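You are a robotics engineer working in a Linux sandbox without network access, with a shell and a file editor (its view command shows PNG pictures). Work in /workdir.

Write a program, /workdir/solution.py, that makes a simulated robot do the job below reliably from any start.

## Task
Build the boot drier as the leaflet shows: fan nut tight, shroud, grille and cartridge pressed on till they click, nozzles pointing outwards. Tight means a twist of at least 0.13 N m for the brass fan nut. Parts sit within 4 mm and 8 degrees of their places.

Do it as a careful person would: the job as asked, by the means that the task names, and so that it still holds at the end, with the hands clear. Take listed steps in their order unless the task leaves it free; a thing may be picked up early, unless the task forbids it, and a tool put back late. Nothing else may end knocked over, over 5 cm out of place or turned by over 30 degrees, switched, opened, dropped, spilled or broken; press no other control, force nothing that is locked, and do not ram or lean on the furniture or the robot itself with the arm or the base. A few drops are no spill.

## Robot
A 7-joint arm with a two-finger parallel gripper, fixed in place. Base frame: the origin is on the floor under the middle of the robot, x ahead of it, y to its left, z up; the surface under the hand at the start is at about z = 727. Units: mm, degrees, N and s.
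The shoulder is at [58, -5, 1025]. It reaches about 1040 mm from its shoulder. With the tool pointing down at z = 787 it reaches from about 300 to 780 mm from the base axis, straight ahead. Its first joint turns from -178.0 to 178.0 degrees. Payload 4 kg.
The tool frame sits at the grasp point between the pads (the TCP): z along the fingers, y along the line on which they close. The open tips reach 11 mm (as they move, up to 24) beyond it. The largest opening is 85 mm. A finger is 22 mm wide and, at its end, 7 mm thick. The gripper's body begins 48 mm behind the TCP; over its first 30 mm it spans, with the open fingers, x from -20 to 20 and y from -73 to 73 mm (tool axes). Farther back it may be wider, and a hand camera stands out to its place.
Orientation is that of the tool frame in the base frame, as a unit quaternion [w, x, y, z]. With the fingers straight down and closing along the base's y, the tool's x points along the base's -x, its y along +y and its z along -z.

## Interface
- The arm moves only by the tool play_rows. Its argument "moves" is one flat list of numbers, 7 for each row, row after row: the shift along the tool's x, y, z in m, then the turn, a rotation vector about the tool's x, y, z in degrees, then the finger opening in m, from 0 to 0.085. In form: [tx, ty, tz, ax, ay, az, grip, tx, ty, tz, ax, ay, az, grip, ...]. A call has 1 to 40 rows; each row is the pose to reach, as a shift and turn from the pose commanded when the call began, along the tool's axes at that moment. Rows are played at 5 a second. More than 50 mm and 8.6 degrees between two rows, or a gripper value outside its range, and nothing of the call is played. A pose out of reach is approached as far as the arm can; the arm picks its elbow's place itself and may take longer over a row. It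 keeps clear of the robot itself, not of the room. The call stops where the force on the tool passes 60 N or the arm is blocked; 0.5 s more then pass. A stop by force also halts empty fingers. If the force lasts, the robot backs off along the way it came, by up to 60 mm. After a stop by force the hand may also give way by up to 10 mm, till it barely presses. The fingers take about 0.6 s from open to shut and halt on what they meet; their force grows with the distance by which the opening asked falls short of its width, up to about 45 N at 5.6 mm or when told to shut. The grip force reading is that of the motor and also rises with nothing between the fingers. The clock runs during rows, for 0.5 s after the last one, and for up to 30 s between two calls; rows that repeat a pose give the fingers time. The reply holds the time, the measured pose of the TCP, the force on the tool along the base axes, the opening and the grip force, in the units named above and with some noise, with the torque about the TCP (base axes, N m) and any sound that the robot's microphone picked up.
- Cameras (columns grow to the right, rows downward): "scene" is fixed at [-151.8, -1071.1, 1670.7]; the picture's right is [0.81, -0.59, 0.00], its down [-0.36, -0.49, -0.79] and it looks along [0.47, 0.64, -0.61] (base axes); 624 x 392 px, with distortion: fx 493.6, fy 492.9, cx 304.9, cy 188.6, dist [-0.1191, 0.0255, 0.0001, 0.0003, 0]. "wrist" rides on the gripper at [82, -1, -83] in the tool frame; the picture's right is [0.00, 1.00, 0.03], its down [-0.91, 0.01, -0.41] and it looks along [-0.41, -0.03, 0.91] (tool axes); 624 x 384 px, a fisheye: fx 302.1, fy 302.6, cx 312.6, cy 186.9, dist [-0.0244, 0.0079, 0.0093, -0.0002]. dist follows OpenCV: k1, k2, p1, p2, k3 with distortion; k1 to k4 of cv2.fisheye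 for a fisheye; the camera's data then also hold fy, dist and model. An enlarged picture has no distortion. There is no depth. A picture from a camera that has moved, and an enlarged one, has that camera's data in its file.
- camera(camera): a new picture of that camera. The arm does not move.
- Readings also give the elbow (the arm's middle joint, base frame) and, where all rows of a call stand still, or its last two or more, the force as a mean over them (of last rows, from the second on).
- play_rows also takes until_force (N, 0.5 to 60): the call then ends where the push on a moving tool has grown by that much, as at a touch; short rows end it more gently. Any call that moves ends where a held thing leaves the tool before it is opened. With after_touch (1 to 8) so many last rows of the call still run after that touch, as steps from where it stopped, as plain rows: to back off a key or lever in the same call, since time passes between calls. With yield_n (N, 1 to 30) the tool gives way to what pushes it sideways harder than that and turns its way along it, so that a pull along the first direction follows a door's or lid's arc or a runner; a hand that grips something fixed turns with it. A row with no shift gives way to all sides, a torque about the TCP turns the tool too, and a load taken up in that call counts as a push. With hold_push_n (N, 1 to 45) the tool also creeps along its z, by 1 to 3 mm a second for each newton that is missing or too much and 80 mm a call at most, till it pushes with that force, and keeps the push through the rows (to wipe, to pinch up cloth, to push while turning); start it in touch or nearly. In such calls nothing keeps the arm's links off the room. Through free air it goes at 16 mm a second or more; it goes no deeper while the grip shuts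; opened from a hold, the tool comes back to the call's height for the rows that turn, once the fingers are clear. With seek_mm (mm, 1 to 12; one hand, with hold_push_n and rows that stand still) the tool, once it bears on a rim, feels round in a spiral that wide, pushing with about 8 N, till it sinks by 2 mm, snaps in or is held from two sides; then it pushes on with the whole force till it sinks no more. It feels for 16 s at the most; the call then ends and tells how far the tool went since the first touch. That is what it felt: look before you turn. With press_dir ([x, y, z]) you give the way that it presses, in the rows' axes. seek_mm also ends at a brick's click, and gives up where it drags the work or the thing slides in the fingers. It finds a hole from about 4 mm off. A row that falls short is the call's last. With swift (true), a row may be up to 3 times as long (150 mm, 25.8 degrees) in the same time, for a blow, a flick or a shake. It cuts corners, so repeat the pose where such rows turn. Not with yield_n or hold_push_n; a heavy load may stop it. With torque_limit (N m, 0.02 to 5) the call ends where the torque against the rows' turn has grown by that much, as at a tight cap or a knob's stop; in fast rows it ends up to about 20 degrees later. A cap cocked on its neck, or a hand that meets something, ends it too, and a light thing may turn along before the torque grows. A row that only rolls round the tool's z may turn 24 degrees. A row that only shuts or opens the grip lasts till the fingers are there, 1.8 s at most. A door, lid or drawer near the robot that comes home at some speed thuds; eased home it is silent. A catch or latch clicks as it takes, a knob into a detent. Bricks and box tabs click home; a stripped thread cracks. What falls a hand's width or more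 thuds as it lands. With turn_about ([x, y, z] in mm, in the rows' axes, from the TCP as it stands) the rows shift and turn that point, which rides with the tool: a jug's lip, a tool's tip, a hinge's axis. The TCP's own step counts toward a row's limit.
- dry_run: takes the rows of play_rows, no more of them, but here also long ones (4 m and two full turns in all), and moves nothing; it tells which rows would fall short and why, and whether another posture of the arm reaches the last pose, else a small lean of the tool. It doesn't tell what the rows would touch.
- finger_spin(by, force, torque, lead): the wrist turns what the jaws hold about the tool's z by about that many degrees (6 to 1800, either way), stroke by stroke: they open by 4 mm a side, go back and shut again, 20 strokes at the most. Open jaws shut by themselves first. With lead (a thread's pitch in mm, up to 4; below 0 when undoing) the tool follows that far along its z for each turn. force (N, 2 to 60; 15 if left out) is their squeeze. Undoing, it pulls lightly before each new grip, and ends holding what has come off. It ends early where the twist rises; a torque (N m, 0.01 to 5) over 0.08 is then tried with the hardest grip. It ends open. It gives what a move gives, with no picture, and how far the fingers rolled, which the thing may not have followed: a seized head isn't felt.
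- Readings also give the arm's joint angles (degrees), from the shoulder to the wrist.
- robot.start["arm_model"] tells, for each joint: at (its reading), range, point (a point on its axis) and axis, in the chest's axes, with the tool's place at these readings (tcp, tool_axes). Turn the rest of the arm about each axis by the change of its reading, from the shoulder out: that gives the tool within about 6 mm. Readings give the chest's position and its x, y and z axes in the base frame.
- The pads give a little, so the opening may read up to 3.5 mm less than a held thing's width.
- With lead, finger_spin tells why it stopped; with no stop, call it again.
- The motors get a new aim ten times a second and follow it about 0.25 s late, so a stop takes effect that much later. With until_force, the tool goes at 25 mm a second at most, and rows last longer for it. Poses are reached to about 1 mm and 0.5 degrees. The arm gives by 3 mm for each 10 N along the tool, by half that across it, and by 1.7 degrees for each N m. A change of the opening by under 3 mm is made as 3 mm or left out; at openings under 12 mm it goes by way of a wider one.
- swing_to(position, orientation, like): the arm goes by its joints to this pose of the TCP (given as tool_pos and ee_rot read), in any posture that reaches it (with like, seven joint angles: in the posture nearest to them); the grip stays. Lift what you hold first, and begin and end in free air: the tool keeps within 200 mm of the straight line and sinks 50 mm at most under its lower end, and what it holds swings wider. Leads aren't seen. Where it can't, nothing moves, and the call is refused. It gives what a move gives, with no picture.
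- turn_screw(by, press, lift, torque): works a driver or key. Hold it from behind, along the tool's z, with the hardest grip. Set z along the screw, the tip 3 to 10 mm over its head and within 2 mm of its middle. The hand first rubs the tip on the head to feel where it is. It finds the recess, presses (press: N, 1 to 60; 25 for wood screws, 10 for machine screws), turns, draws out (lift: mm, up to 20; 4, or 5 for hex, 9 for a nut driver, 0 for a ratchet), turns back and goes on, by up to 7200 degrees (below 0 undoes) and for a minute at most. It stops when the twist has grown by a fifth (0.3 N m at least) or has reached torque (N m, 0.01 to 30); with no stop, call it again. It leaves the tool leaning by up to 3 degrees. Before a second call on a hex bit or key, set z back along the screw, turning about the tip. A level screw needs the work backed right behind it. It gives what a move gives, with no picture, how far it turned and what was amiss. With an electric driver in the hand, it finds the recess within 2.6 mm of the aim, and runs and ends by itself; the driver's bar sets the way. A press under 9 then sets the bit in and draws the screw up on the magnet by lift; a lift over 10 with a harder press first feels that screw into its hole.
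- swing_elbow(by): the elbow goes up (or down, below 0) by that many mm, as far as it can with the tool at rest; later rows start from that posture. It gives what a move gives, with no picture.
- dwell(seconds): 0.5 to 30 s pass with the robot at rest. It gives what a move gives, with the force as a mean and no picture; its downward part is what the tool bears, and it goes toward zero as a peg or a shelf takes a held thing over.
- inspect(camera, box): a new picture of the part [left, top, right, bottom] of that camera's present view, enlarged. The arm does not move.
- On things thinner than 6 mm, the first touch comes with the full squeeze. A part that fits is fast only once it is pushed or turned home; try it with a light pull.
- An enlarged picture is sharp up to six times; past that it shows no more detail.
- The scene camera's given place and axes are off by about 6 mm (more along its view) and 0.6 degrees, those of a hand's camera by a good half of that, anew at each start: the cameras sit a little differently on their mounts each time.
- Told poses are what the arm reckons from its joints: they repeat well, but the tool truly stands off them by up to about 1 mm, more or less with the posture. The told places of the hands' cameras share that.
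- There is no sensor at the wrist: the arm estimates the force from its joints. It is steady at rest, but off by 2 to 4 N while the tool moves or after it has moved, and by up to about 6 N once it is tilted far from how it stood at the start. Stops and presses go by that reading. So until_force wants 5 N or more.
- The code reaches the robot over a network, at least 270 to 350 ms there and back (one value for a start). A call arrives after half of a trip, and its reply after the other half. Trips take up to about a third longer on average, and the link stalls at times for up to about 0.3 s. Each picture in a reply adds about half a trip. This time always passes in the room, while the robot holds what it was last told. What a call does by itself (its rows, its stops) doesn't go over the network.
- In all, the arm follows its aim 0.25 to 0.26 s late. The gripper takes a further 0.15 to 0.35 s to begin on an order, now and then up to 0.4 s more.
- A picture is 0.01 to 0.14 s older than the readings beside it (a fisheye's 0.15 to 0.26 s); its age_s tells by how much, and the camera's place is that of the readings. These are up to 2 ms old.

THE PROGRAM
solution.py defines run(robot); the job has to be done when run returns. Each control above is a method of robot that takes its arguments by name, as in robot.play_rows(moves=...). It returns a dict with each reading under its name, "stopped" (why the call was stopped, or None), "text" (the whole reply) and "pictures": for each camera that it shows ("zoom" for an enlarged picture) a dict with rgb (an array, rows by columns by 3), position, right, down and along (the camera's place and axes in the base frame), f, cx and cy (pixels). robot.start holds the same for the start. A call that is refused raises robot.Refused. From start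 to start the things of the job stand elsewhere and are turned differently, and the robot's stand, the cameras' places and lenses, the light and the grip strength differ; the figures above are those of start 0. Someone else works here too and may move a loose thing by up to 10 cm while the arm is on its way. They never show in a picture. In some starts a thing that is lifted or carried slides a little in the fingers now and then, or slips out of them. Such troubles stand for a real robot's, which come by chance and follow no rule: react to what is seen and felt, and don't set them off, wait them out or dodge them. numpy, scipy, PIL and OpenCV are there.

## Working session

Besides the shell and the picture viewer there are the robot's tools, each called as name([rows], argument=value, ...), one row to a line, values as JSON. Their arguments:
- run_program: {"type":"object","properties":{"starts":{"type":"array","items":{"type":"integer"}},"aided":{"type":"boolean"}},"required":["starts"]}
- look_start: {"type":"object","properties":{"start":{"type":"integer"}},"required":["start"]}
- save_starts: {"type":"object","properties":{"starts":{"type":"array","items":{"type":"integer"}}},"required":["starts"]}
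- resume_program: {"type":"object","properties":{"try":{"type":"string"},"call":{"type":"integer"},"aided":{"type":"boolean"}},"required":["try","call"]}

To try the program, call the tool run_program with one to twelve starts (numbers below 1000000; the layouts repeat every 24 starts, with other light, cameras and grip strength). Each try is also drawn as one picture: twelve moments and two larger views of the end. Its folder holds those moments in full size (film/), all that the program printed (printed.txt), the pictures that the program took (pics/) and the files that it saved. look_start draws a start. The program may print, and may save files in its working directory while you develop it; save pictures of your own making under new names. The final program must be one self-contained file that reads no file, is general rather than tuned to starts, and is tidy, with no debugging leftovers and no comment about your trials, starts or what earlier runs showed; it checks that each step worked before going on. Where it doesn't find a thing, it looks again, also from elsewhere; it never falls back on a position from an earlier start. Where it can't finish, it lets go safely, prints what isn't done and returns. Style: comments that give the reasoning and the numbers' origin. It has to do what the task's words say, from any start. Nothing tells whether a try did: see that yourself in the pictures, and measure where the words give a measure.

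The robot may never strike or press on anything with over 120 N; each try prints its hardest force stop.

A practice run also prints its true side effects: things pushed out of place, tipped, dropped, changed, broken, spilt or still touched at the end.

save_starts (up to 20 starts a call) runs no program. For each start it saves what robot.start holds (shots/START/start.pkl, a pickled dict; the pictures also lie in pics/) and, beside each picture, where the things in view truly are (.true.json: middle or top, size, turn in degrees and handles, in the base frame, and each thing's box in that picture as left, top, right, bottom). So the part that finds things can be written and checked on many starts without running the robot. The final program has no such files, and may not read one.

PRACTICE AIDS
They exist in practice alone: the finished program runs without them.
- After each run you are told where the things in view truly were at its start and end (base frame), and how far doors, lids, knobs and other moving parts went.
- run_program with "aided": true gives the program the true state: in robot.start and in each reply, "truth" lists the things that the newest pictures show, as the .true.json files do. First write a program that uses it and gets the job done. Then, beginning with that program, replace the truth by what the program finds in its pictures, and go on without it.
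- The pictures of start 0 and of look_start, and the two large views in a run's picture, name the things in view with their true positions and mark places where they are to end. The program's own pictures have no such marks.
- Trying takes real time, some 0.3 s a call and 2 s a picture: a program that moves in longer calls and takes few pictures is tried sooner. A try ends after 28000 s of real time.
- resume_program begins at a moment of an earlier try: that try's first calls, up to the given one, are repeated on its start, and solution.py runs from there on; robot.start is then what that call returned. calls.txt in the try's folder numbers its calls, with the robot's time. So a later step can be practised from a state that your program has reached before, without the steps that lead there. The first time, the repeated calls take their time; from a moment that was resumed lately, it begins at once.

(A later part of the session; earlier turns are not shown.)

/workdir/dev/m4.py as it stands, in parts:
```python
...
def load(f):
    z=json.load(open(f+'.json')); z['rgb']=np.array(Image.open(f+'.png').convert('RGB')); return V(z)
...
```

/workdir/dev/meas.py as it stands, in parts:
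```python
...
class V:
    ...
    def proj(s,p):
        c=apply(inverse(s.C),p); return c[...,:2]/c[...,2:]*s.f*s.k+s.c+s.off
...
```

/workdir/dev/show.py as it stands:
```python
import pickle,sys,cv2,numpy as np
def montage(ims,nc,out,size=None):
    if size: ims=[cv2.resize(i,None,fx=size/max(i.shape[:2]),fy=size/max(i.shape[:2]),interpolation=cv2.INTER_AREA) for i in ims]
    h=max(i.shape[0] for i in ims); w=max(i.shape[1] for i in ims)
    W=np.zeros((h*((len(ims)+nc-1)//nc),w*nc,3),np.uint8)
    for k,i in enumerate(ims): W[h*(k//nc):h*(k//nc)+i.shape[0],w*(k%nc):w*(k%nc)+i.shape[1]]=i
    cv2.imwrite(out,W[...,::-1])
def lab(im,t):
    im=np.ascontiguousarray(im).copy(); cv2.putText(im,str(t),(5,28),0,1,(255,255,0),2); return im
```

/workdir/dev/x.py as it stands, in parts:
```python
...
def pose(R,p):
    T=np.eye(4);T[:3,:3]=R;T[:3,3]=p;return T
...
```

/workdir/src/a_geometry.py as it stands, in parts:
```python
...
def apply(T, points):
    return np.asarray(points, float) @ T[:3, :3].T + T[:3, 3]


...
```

```bash
cd /workdir; grep -v "^zoom\|^plan\|^path" runs/009_start0/out.txt | cut -c1-420; cd dev; python3 - <<'EOF'
from show import *
L=pickle.load(open('/workdir/runs/009_start0/log.pkl','rb'))
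print([(i,l[0]) for i,l in enumerate(L)])
k=[i for i,l in enumerate(L) if l[0]=='held'][0]
montage([lab(L[i][3]['rgb'],i) for i in range(k,len(L))],4,'/workdir/v/a.png',380)
EOF
```

```text
swing 2.91s 8.1 None [ 0.01  0.07 -0.12] [-0.16  0.08  0.03] [-41.0, 7.5, -1.2, 114.1, 108.3, 19.1, 6.9] [-1.9, -1.2, 2.3]
  >  9.7 [450.2, -449.9, 1150.1] F [-1.9, -1.3, 2.3] M [0.32, 0.1, 0.26] op 85.3 0.0 None ['mean force: [-1.85, -1.23, 2.26]'] ['mean force', "joints allow a turn about the tool's z of"]
  >  12.8 [450.2, -449.9, 1150.1] F [-2.0, -1.3, 2.3] M [0.34, 0.1, 0.28] op 60.5 0.2 None ['mean force: [-1.87, -1.26, 2.26]'] ['mean force', "joints allow a turn about the tool's z of"]
  >  15.8 [450.2, -449.9, 1150.1] F [-1.9, -1.3, 2.3] M [0.32, 0.12, 0.27] op 30.2 0.0 None ['mean force: [-1.89, -1.26, 2.21]'] ['mean force', "joints allow a turn about the tool's z of"]
  >  18.8 [450.2, -449.9, 1150.1] F [-1.9, -1.2, 2.2] M [0.32, 0.11, 0.27] op 0.0 32.6 None ['mean force: [-1.86, -1.22, 2.18]'] ['mean force', "joints allow a turn about the tool's z of"]
swing 2.77s 25.3 None [ 0.09  0.21 -0.29] [ 0.03  0.07 -0.15] [-41.9, 7.5, -2.2, 114.0, 107.5, 19.2, -82.2] [-3.1, 0.6, 2.2]
swing 3.28s 32.2 None [-0.5  -0.08 -0.2 ] [-0.09 -0.13  0.19] [-46.3, 36.4, -0.8, 63.5, 0.3, 80.1, -114.6] [-1.6, -1.4, 3.0]
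  >  33.9 [450.4, -399.8, 1000.0] F [-1.5, -1.4, 3.1] M [0.01, -0.11, -0.02] op 85.0 0.0 None ['mean force: [-1.58, -1.42, 3.06]'] ['mean force', "joints allow a turn about the tool's z of"]
  > down 101.4 [412.2, -133.6, 776.0] F [-2.9, 10.2, 32.6] M [-2.34, -0.47, 0.19] op 62.6 4.7 None ['mean force: [-3.7, 10.49, 33.79]'] ['mean force', "joints allow a turn about the tool's z of"]
  > shut 103.5 [410.5, -132.3, 777.3] F [-2.2, 6.8, 37.6] M [-0.11, 0.38, -0.08] op 17.3 45.1 None ['mean force: [-3.58, 8.32, 36.72]'] ['mean force', "joints allow a turn about the tool's z of"]
  > up 105.9 [409.5, -133.6, 930.0] F [-1.8, -1.0, 0.7] M [0.36, -0.3, -0.03] op 17.3 44.8 None ['mean force: [-1.96, -0.98, 1.32]'] ['mean force', "joints allow a turn about the tool's z of"]
  > over 111.5 [629.6, -203.9, 864.3] F [-0.5, -1.9, 0.8] M [0.39, -0.06, 0.04] op 17.3 45.0 None ['mean force: [-0.05, -1.91, 0.86]'] ['mean force', "joints allow a turn about the tool's z of"]
  > dwell 113.3 [629.6, -203.9, 864.5] F [-0.8, -1.9, 0.8] M [0.38, -0.02, 0.05] op 17.3 44.8 None ['mean force: [-0.75, -1.88, 0.87]'] ['mean force']
  > insert 117.3 [630.8, -203.7, 836.7] F [2.4, -1.2, 3.5] M [0.19, -0.19, 0.03] op 17.3 45.3 stopped in row 13: the force on the tool changed by as much as was asked; the commanded pose now lies on the row's line, as far along as the tool got ["stopped in row 13: the force on the tool changed by as much as was asked; the commanded pose now lies on the row's line, as far along as the tool got"] ["joints allow a turn 
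  > still 119.5 [630.7, -203.7, 836.7] F [2.6, -1.1, 3.1] M [0.19, -0.21, 0.02] op 17.3 45.0 None ['mean force: [2.64, -1.24, 3.05]'] ['mean force', "joints allow a turn about the tool's z of"]
  > seek 137.0 [630.1, -202.5, 836.7] F [0.9, -1.2, 8.7] M [0.16, -0.06, 0.06] op 17.3 44.8 None ['mean force: [0.61, 0.23, 9.15]', 'the tool went since the first touch: [-0.5, 1.2, -0.1]'] ['mean force', "joints allow a turn about the tool's z of", 'the tool went since the first touch']
  > still 139.1 [630.1, -202.5, 836.7] F [0.9, -1.1, 8.8] M [0.15, -0.01, 0.04] op 17.3 45.2 None ['mean force: [0.96, -1.04, 8.74]'] ['mean force', "joints allow a turn about the tool's z of"]
  > open 141.2 [630.1, -202.3, 836.6] F [-1.5, -0.2, -0.1] M [0.13, -0.16, 0.04] op 62.6 0.0 None ['mean force: [-1.33, -0.36, 0.01]'] ['mean force', "joints allow a turn about the tool's z of"]
  >  143.2 [628.6, -203.7, 924.5] F [-2.4, -0.4, 1.5] M [0.19, -0.12, 0.06] op 62.6 0.1 None ['mean force: [-2.35, -0.21, 1.68]'] ['mean force', "joints allow a turn about the tool's z of"]
  > down 148.8 [474.6, -163.2, 763.3] F [-1.9, -0.1, 2.6] M [-0.08, -0.1, 0.01] op 33.5 0.0 None ['mean force: [-1.61, -0.01, 2.53]'] ['mean force', "joints allow a turn about the tool's z of"]
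  > shut 151.0 [474.3, -163.0, 763.8] F [-1.1, -0.4, 4.8] M [-0.27, -0.25, -0.08] op 21.2 44.2 None ['mean force: [-1.51, 0.2, 3.39]'] ['mean force', "joints allow a turn about the tool's z of"]
  > up 153.5 [475.1, -162.7, 925.7] F [-3.2, -0.6, 0.7] M [-0.03, -0.29, -0.07] op 21.2 44.5 None ['mean force: [-3.3, -0.5, 1.17]'] ['mean force', "joints allow a turn about the tool's z of"]
  > over 158.1 [628.1, -203.5, 861.5] F [-1.7, -0.3, -0.1] M [0.03, -0.27, 0.06] op 21.2 44.7 None ['mean force: [-1.52, -0.31, -0.22]'] ['mean force', "joints allow a turn about the tool's z of"]
  > dwell 159.9 [628.1, -203.6, 861.5] F [-1.7, -0.3, 0.0] M [0.05, -0.29, 0.05] op 21.2 44.1 None ['mean force: [-1.66, -0.31, -0.05]'] ['mean force']
  > insert 162.8 [627.5, -203.0, 855.3] F [-2.1, -0.8, 1.2] M [0.07, -0.13, 0.03] op 21.2 44.6 stopped in row 7: the force on the tool changed by as much as was asked; the commanded pose now lies on the row's line, as far along as the tool got ["stopped in row 7: the force on the tool changed by as much as was asked; the commanded pose now lies on the row's line, as far along as the tool got"] ["joints allow a turn a
  > still 164.9 [627.6, -203.1, 855.3] F [-4.0, 0.4, 1.4] M [0.08, -0.13, 0.04] op 21.2 45.0 None ['mean force: [-3.64, 0.07, 1.32]'] ['mean force', "joints allow a turn about the tool's z of"]
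  > spin 235.7 [629.7, -204.1, 852.4] F [-1.6, -0.4, 0.5] M [0.05, -0.29, -0.07] op 32.4 0.0 None ['mean force: [-1.74, -0.6, 0.5]', 'fingers rolled: 930.0', 'strokes: 6'] ['mean force', 'fingers rolled', 'strokes']
[7.8, 65.3, 72.5, 66.9, 118.9, -85.6, -155.4]
  > spin 307.6 [629.7, -203.8, 849.8] F [-0.8, -0.3, 1.3] M [0.09, 0.19, 0.03] op 32.4 0.0 None ['mean force: [-0.57, -0.53, 1.23]', 'fingers rolled: 900.0', 'strokes: 6'] ['mean force', 'fingers rolled', 'strokes']
[8.4, 64.6, 71.1, 68.3, 120.2, -83.2, -155.6]
  > spin 346.8 [629.4, -203.8, 849.5] F [-1.2, -0.3, 2.5] M [0.12, -0.06, 0.1] op 32.4 0.1 the twist at the wrist rose to the torque asked for ['mean force: [-1.13, -0.21, 2.5]', 'fingers rolled: 322.0', 'strokes: 4', 'stopped: the twist at the wrist rose to the torque asked for'] ['mean force', 'fingers rolled', 'strokes']
[5.1, 59.3, 58.8, 68.4, 129.9, -76.7, -73.7]
  >  350.2 [629.2, -204.1, 929.8] F [-0.8, 0.5, 1.1] M [-0.02, -0.14, 0.11] op 32.4 0.0 None ['mean force: [-0.92, 0.45, 1.12]'] ['mean force', "joints allow a turn about the tool's z of"]
[(0, 'gx'), (1, 'gw'), (2, 'gx'), (3, 'gw'), (4, 'gx'), (5, 'gw'), (6, 'gx'), (7, 'gw'), (8, 'gy'), (9, 'nozzle'), (10, 'nozzle'), (11, 'nozzle'), (12, 'nozzle'), (13, 'cart'), (14, 'cart'), (15, 'cart'), (16, 'cart'), (17, 'grille'), (18, 'grille'), (19, 'grille'), (20, 'held'), (21, 'over'), (22, 'scene'), (23, 'scene'), (24, 'after'), (25, 'held'), (26, 'over'), (27, 'scene'), (28, 'scene'), (29, 'scene'), (30, 'scene'), (31, 'after')]
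```

View /workdir/v/a.png

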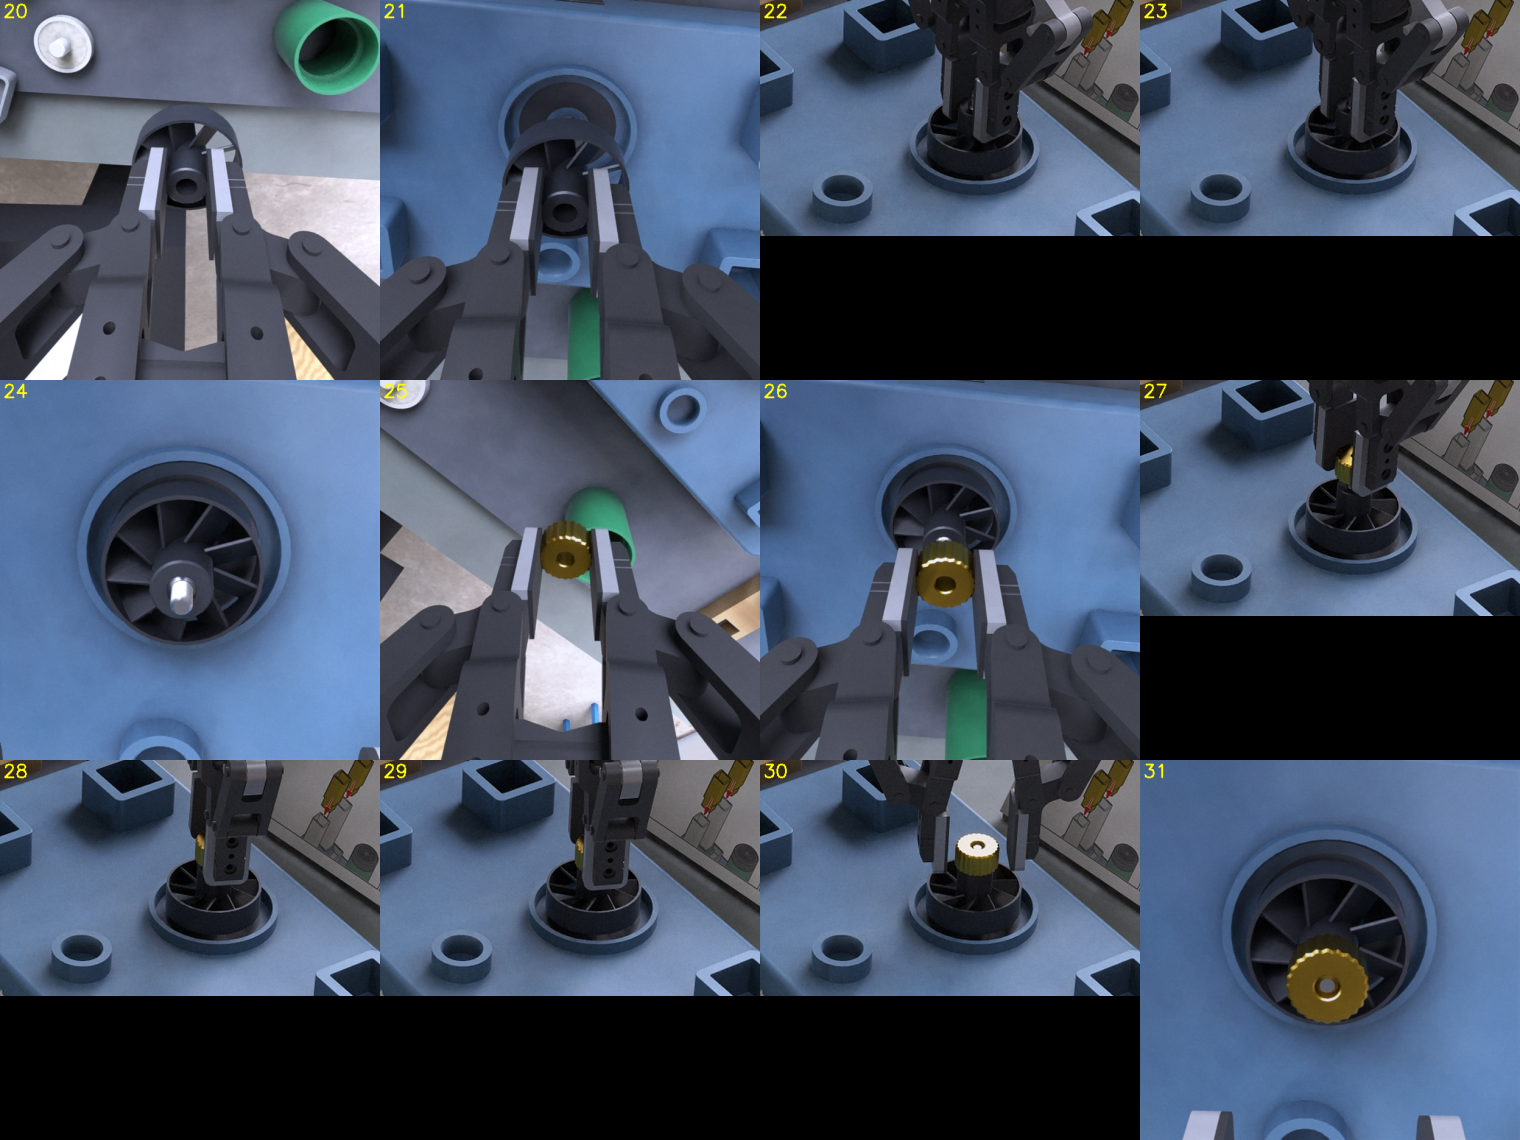

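```bash
cd /workdir
grep "^plan\|^path" runs/009_start0/out.txt | cut -c1-150 | tail -32; cd dev; cat > m5.py <<'EOF'
from meas import *
L=pickle.load(open('/workdir/runs/009_start0/log.pkl','rb')); W=[V(l[3],l[1]) for l in L]
def rect(v,T,x0,x1,y0,y1,k=4):
    X,Y=np.meshgrid(np.arange(x0,x1,1/k),np.arange(y1,y0,-1/k)); u=v.proj(apply(T,np.dstack([X,Y,0*X]))).astype(np.float32)
    im=cv2.remap(v.rgb,u[...,0],u[...,1],cv2.INTER_CUBIC); im=(255*(im/255)**0.55).astype(np.uint8)
    for a in range(x0,x1,10):
        for b in range(y0,y1,10): cv2.circle(im,(int((a-x0)*k),int((y1-b)*k)),4 if a==b==0 else 2 if a%50==b%50==0 else 1,(255,0,0),-1)
    return im
if __name__=='__main__':
    A=pose(np.c_[[0,1,0],[0,0,1],[1,0,0]]); Bm=pose(np.c_[[1,0,0],[0,0,1],[0,-1,0]])
    o=[rect(W[i],W[i].T@A,-80,80,-180,40,3) for i in (0,4,6)]+[rect(W[8],W[8].T@Bm,-110,140,-290,40,2)]
    cv2.imwrite('/workdir/v/a.png',np.hstack(o)[...,::-1])
EOF
python3 m5.py
```

```text
plan [ -39.81   39.97    0.     80.36   25.65   68.2  -112.03]
path 4 rows 0.58s 35.5 None [0.81 0.28 0.76] [ 0.13 -0.06  0.06] [-36.8, 39.8, 5.8, 80.8, 22.0, 66.7, -109.1] [-0.9, -1.1, 1.7] 85.0 0.0
plan [ -62.33   20.97    0.    113.86   -5.09   28.06 -112.  ]
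path 7 rows 0.94s 39.7 None [ 0.09 -0.32 -0.1 ] [ 0.17 -0.05  0.13] [-61.1, 20.9, 1.9, 114.0, -6.7, 27.9, -110.4] [-1.8, -1.3, 0.1] 85.0 0.1
plan [-24.12  32.9    0.   114.09  66.09  45.13 -63.95]
path 19 rows 1.63s 46.2 None [ 0.28 -0.63  0.3 ] [-0.15 -0.16 -0.06] [-25.4, 33.1, -1.8, 113.8, 66.8, 46.2, -64.3] [-2.6, 0.0, 0.9] 85.0 0.0
plan [-61.08  60.1    0.    37.15  -0.59 100.28 -59.91]
path 15 rows 1.38s 51.9 None [-0.61 -0.33 -0.21] [ 0.04  0.01 -0.13] [-62.4, 60.1, -4.4, 37.3, 2.8, 100.1, -61.2] [-1.5, -0.4, 0.3] 85.0 0.1
plan [-41.8   47.05   0.    73.28  33.8   53.06 -99.72]
path 7 rows 0.84s 56.0 None [0.18 0.23 0.79] [0.04 0.04 0.11] [-36.9, 47.1, 9.7, 73.6, 25.2, 50.4, -94.3] [-2.0, -1.2, 2.1] 85.0 0.0
plan [ -64.67   41.51    0.     79.46  -13.4    44.26 -105.15]
path 9 rows 1.03s 60.4 None [-0.26 -0.14 -0.71] [0.13 0.02 0.24] [-66.1, 41.4, -2.3, 79.6, -11.3, 43.9, -106.8] [-0.9, -0.5, 1.0] 85.0 0.1
plan [-30.09  44.86   0.    90.45  65.78  47.92 -68.69]
path 17 rows 1.62s 66.6 None [-0.06  0.46  0.57] [-0.22 -0.29 -0.15] [-24.5, 45.1, 9.4, 90.3, 58.9, 43.5, -64.4] [-1.8, 0.0, 4.0] 85.0 0.0
plan [-64.87  64.5    0.    28.6   -9.61  88.47 -74.4 ]
path 15 rows 1.61s 72.4 None [-0.1  -0.32 -0.54] [ 0.08 -0.06 -0.06] [-66.5, 64.8, -7.0, 28.3, -3.4, 88.3, -76.0] [-3.4, -0.4, 0.8] 85.0 0.0
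plan [ -36.86   72.08    0.     13.69   22.35   90.01 -125.13]
path 6 rows 1.13s 77.2 None [ 0.7  -0.95  1.41] [-0.1  -0.01  0.03] [-35.8, 72.2, 12.6, 13.3, 10.1, 89.9, -123.2] [-2.4, 0.0, 1.5] 85.0 0.0
plan [ -62.35   65.1     0.     28.92  -20.56   80.89 -115.54]
path 6 rows 0.86s 81.1 None [-0.   -0.4   0.28] [-0.1  -0.22 -0.14] [-64.0, 65.6, -6.9, 28.5, -14.4, 80.5, -116.9] [-1.9, -0.2, 0.4] 85.0 0.1
plan [ -41.08   40.28    0.    104.52  137.31   16.04 -102.56]
path 27 rows 2.41s 89.4 None [-1.09  0.89  0.49] [-0.34 -0.05 -0.1 ] [-0.4, 62.1, 72.1, 106.2, 62.6, -38.9, -59.6] [-3.2, -1.6, 1.9] 85.0 0.1
plan [-39.04  24.91   0.    83.05  -0.    72.04 -20.96]
path 16 rows 2.01s 96.5 None [ 0.8  -0.58 -0.1 ] [ 0.02  0.26 -0.1 ] [4.0, 49.0, 89.8, 84.7, 130.8, -93.2, -158.1] [-2.2, -0.4, 2.1] 85.0 0.1
plan [-20.89  16.8    0.   109.95  -0.    53.25  20.89]
path 8 rows 1.13s 99.0 None [0.7 0.  0.3] [-0.    0.   -0.11] [32.9, 38.7, 84.9, 111.4, 138.6, -70.4, -112.8] [-1.3, -0.4, 1.1] 61.9 0.1
plan [-19.7   45.23   0.    57.94  -0.    76.83  19.7 ]
path 6 rows 2.81s 109.2 None [0.21 0.21 0.  ] [0.   0.11 0.23] [5.7, 57.0, 68.9, 59.4, 128.4, -91.0, -132.4] [-1.4, -0.3, 1.0] 17.3 44.7
plan [-21.21  25.29   0.    96.54  -0.    58.18  61.21]
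path 5 rows 1.00s 146.4 None [-1.08  1.44  3.9 ] [ 0.55 -0.17 -0.39] [19.5, 39.5, 68.0, 97.6, 141.5, -70.8, -81.6] [-1.9, -0.3, 1.2] 33.5 0.1
plan [-19.7   45.23   0.    57.94  -0.    76.83  19.7 ]
path 5 rows 1.72s 155.8 None [-0.79  0.21  7.3 ] [ 0.23 -0.46 -0.34] [5.6, 57.6, 68.6, 59.5, 128.5, -90.8, -131.9] [-2.3, -0.6, 0.7] 21.2 44.8
```

View /workdir/v/a.png

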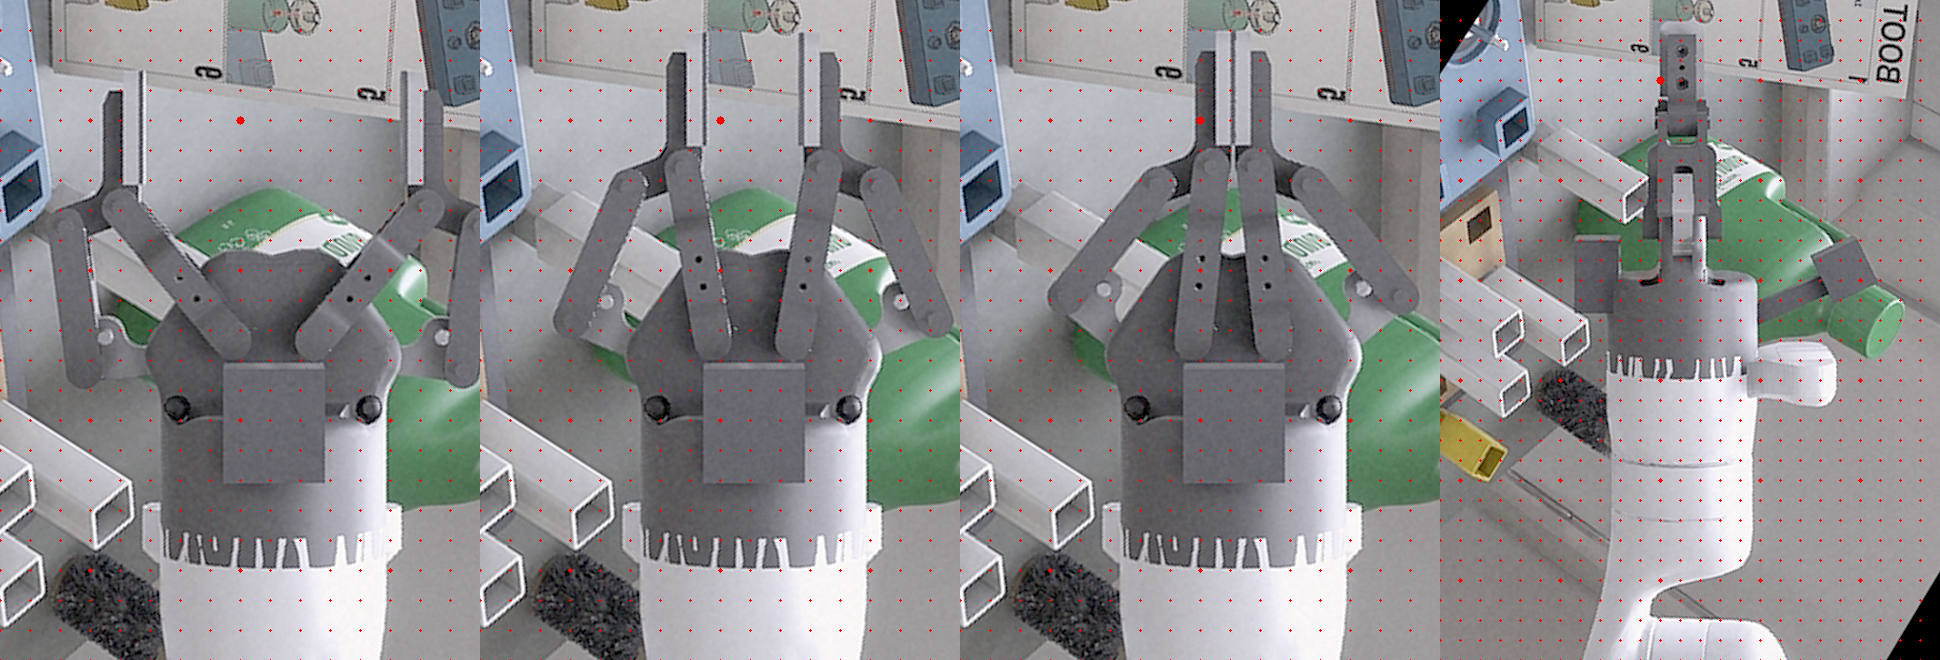

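```bash
cd /workdir && ls . dev src runs | head -120 && cat src/a_geometry.py
```

```text
.:
dev
mont.py
pics
runs
shots
solution.py
src
start0
v

dev:
__pycache__
data.py
m1.pkl
m1.py
m2.py
m3.py
m4.py
m5.py
meas.py
show.py
x.py

runs:
003_start5
004_start0
005_start0
006_start0
007_start24
007_start25
007_start26
007_start27
007_start28
007_start29
007_start30
007_start31
007_start32
007_start33
007_start34
007_start35
008_start36
008_start37
008_start38
008_start39
008_start40
008_start41
008_start42
008_start43
008_start44
008_start45
008_start46
008_start47
009_start0

src:
a_geometry.py
import itertools

import cv2
import numpy as np
from scipy import ndimage
from scipy.spatial.transform import Rotation

# ---------------------------------------------------------------------------
# Geometry. Lengths are in mm, angles in degrees, poses are 4 x 4 matrices.
# ---------------------------------------------------------------------------

UP = np.array([0.0, 0.0, 1.0])


def unit(v):
    v = np.asarray(v, float)
    return v / np.maximum(np.linalg.norm(v, axis=-1, keepdims=True), 1e-9)


def pose(axes=np.eye(3), place=(0, 0, 0)):
    T = np.eye(4)
    T[:3, :3], T[:3, 3] = axes, place
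    return T


def shift(x=0.0, y=0.0, z=0.0):
    return pose(place=(x, y, z))


def turn(x=0.0, y=0.0, z=0.0):
    """The pose that turns by a rotation vector."""
    return pose(cv2.Rodrigues(np.radians([x, y, z]))[0])


def turn_about(point, vector):
    return shift(*point) @ turn(*vector) @ shift(*-np.asarray(point, float))


def inverse(T):
    return pose(T[:3, :3].T, -T[:3, :3].T @ T[:3, 3])


def apply(T, points):
    return np.asarray(points, float) @ T[:3, :3].T + T[:3, 3]


def rotation_vector(T):
    return np.degrees(Rotation.from_matrix(T[:3, :3]).as_rotvec())


def angle_between(a, b):
    return np.degrees(np.arccos(np.clip(np.sum(unit(a) * unit(b), -1), -1, 1)))


def gap(A, B):
    """Distance and angle between two poses."""
    cosine = (np.trace(A[:3, :3].T @ B[:3, :3]) - 1) / 2
    return np.linalg.norm(A[:3, 3] - B[:3, 3]), np.degrees(np.arccos(np.clip(cosine, -1, 1)))


def aligning(a, b):
    """The shortest rotation vector that takes direction a to direction b."""
    return unit(np.cross(a, b)) * angle_between(a, b)


def blend(A, B, share):
    D = inverse(A) @ B
    return A @ shift(*D[:3, 3] * share) @ turn(*rotation_vector(D) * share)


def outline(half, corner, step):
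    """Evenly spaced points and their tangents round a rectangle with rounded corners."""
    angles = np.radians(np.linspace(0, 90, 31))
    arcs = [np.multiply(sign, np.subtract(half, corner))
            + corner * np.c_[np.cos(angles + k * np.pi / 2), np.sin(angles + k * np.pi / 2)]
            for k, sign in enumerate(((1, 1), (-1, 1), (-1, -1), (1, -1)))]
    line = np.vstack(arcs + [arcs[0][:1]])
    run = np.r_[0, np.cumsum(np.linalg.norm(np.diff(line, axis=0), axis=1))]
    count = 4 * max(3, round(run[-1] / step / 4))

    def at(s):
        s = s % run[-1]
        return np.c_[np.interp(s, run, line[:, 0]), np.interp(s, run, line[:, 1]), np.zeros(len(s))]

    s = (np.arange(count) + 0.5) * run[-1] / count
    return at(s), unit(at(s + 0.3) - at(s - 0.3))


def spaced(low, high, step):
    count = max(1, round((high - low) / step))
    return low + (np.arange(count) + 0.5) * (high - low) / count


class Solid:
    """A prism along z whose section is a rectangle with rounded corners (at most a circle).

    It may have a bore of the same kind right through it. A soft one has all its edges rounded.
    `rims` names the edges that show in a picture: T and B are the outer ones at the top and the
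    bottom, t and b those of the bore, S is the outline of the sides.
    """

    def __init__(self, size, low, high, corner=0.0, bore=0.0, bore_corner=0.0, rims='TBStb',
                 frame=np.eye(4), soft=False):
        self.half = np.r_[np.broadcast_to(size, 2), high - low] / 2
        self.corner, self.bore, self.bore_corner = corner, bore / 2, bore_corner
        self.rims, self.soft = rims, soft
        self.frame = frame @ shift(z=(low + high) / 2)
        self.into = inverse(self.frame)

    def own_distance(self, p):
        """Signed distance to the surface, for points in the solid's own frame."""
        def beyond(u, v):
            return np.hypot(np.maximum(u, 0), np.maximum(v, 0)) + np.minimum(np.maximum(u, v), 0)

        x, y, z = np.abs(p[..., 0]), np.abs(p[..., 1]), np.abs(p[..., 2])
        core = beyond(x - self.half[0] + self.corner, y - self.half[1] + self.corner)
        if self.soft:
            return beyond(core, z - self.half[2] + self.corner) - self.corner
        side = core - self.corner
        if self.bore:
            inner = self.bore - self.bore_corner
            side = np.maximum(side, self.bore_corner - beyond(x - inner, y - inner))
        return beyond(side, z - self.half[2])

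    def hides(self, points, eye, depth):
        """Which lines of sight from the points to the eye run more than `depth` into the solid."""
        p, eye = apply(self.into, points), apply(self.into, eye)
        way = unit(eye - p) + 1e-9
        half = self.half - depth
        a, b = (-half - p) / way, (half - p) / way
        enter = np.maximum(np.minimum(a, b).max(1), 0)
        leave = np.minimum(np.maximum(a, b).min(1), np.linalg.norm(eye - p, axis=1))
        hidden = leave > enter
        if hidden.any() and (self.corner or self.bore):
            i = np.flatnonzero(hidden)
            s = enter[i, None] + (leave - enter)[i, None] * spaced(0, 1, 1 / (32 if self.bore else 10))
            hidden[i] = self.own_distance(p[i, None] + s[..., None] * way[i, None]).min(1) < -depth
        return hidden

    def edges(self, step):
        """Rows of point, tangent and radius: a rounded edge shows that far beside its axis."""
        rows = []
        for letter in '' if self.soft else self.rims.replace('S', ''):
            if letter in 'TB':
                p, t = outline(self.half[:2], self.corner, step)
            elif self.bore:
                p, t = outline((self.bore, self.bore), self.bore_corner, step)
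            else:
                continue
            p[:, 2] = self.half[2] if letter in 'Tt' else -self.half[2]
            rows.append(np.c_[p, t, np.zeros(len(p))])
        core = self.half - self.corner * np.array([1, 1, self.soft])
        for axis in ((0, 1, 2) if self.soft else (2,)) if 'S' in self.rims else ():
            ends = [{-c, c} for c in core.round(6)]
            ends[axis] = spaced(-core[axis], core[axis], step)
            for sign in (1, -1) if self.corner else (1,):
                rows.append([[*p, *np.eye(3)[axis] * sign, self.corner] for p in itertools.product(*ends)])
        rows = np.vstack(rows) if rows else np.zeros((0, 7))
        return np.c_[apply(self.frame, rows[:, :3]), rows[:, 3:6] @ self.frame[:3, :3].T, rows[:, 6]]

    def skin(self, step):
        """Points on the outer surface."""
        ring = outline(self.half[:2], self.corner, step)[0]
        levels = np.linspace(-1, 1, int(2 * self.half[2] / step) + 2) * self.half[2]
        face = np.array(list(itertools.product(spaced(-self.half[0], self.half[0], step),
                                               spaced(-self.half[1], self.half[1], step), levels[[0, -1]])))
        p = np.vstack([ring + z * UP for z in levels] + [face[self.own_distance(face) < 0.01]])
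        if self.soft:
            core = np.clip(p, self.corner - self.half, self.half - self.corner)
            p = core + self.corner * unit(p - core)
        return apply(self.frame, p)


def cylinder(diameter, low, high, bore=0.0, **more):
    return Solid(diameter, low, high, diameter / 2, bore, bore / 2, **more)


class Shape:
    """A rigid union of solids."""

    def __init__(self, solids, step=3.0):
        self.solids = solids
        self.edges = np.vstack([s.edges(step) for s in solids])
        skin = np.vstack([s.skin(2 * step) for s in solids])
        self.skin = skin[self.distance(skin) > -0.3]
        self.middle = (self.skin.min(0) + self.skin.max(0)) / 2
        self.radius = np.linalg.norm(self.skin - self.middle, axis=1).max()

    def distance(self, points):
        return np.min([s.own_distance(apply(s.into, points)) for s in self.solids], 0)

    def hides(self, points, eye, depth=0.3):
        return np.any([s.hides(points, eye, depth) for s in self.solids], 0)

    def contour(self, eye):
        """Points and tangents of the edges that an eye sees, all in the shape's frame."""
        p, t, radius = self.edges[:, :3], self.edges[:, 3:6], self.edges[:, 6:]
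        sight = eye - p
        sight -= t * np.sum(sight * t, 1, keepdims=True)
        across = np.linalg.norm(sight, axis=1, keepdims=True)
        sine = np.minimum(radius / np.maximum(across, 1e-6), 1)
        p = p + radius * (np.cross(t, unit(sight)) * np.sqrt(1 - sine ** 2) + unit(sight) * sine)
        # An edge that is seen nearly end on has no direction in the picture.
        seen = (np.linalg.norm(np.cross(t, unit(eye - p)), axis=1) > 0.15) & ~self.hides(p, eye)
        return p[seen], t[seen]
```

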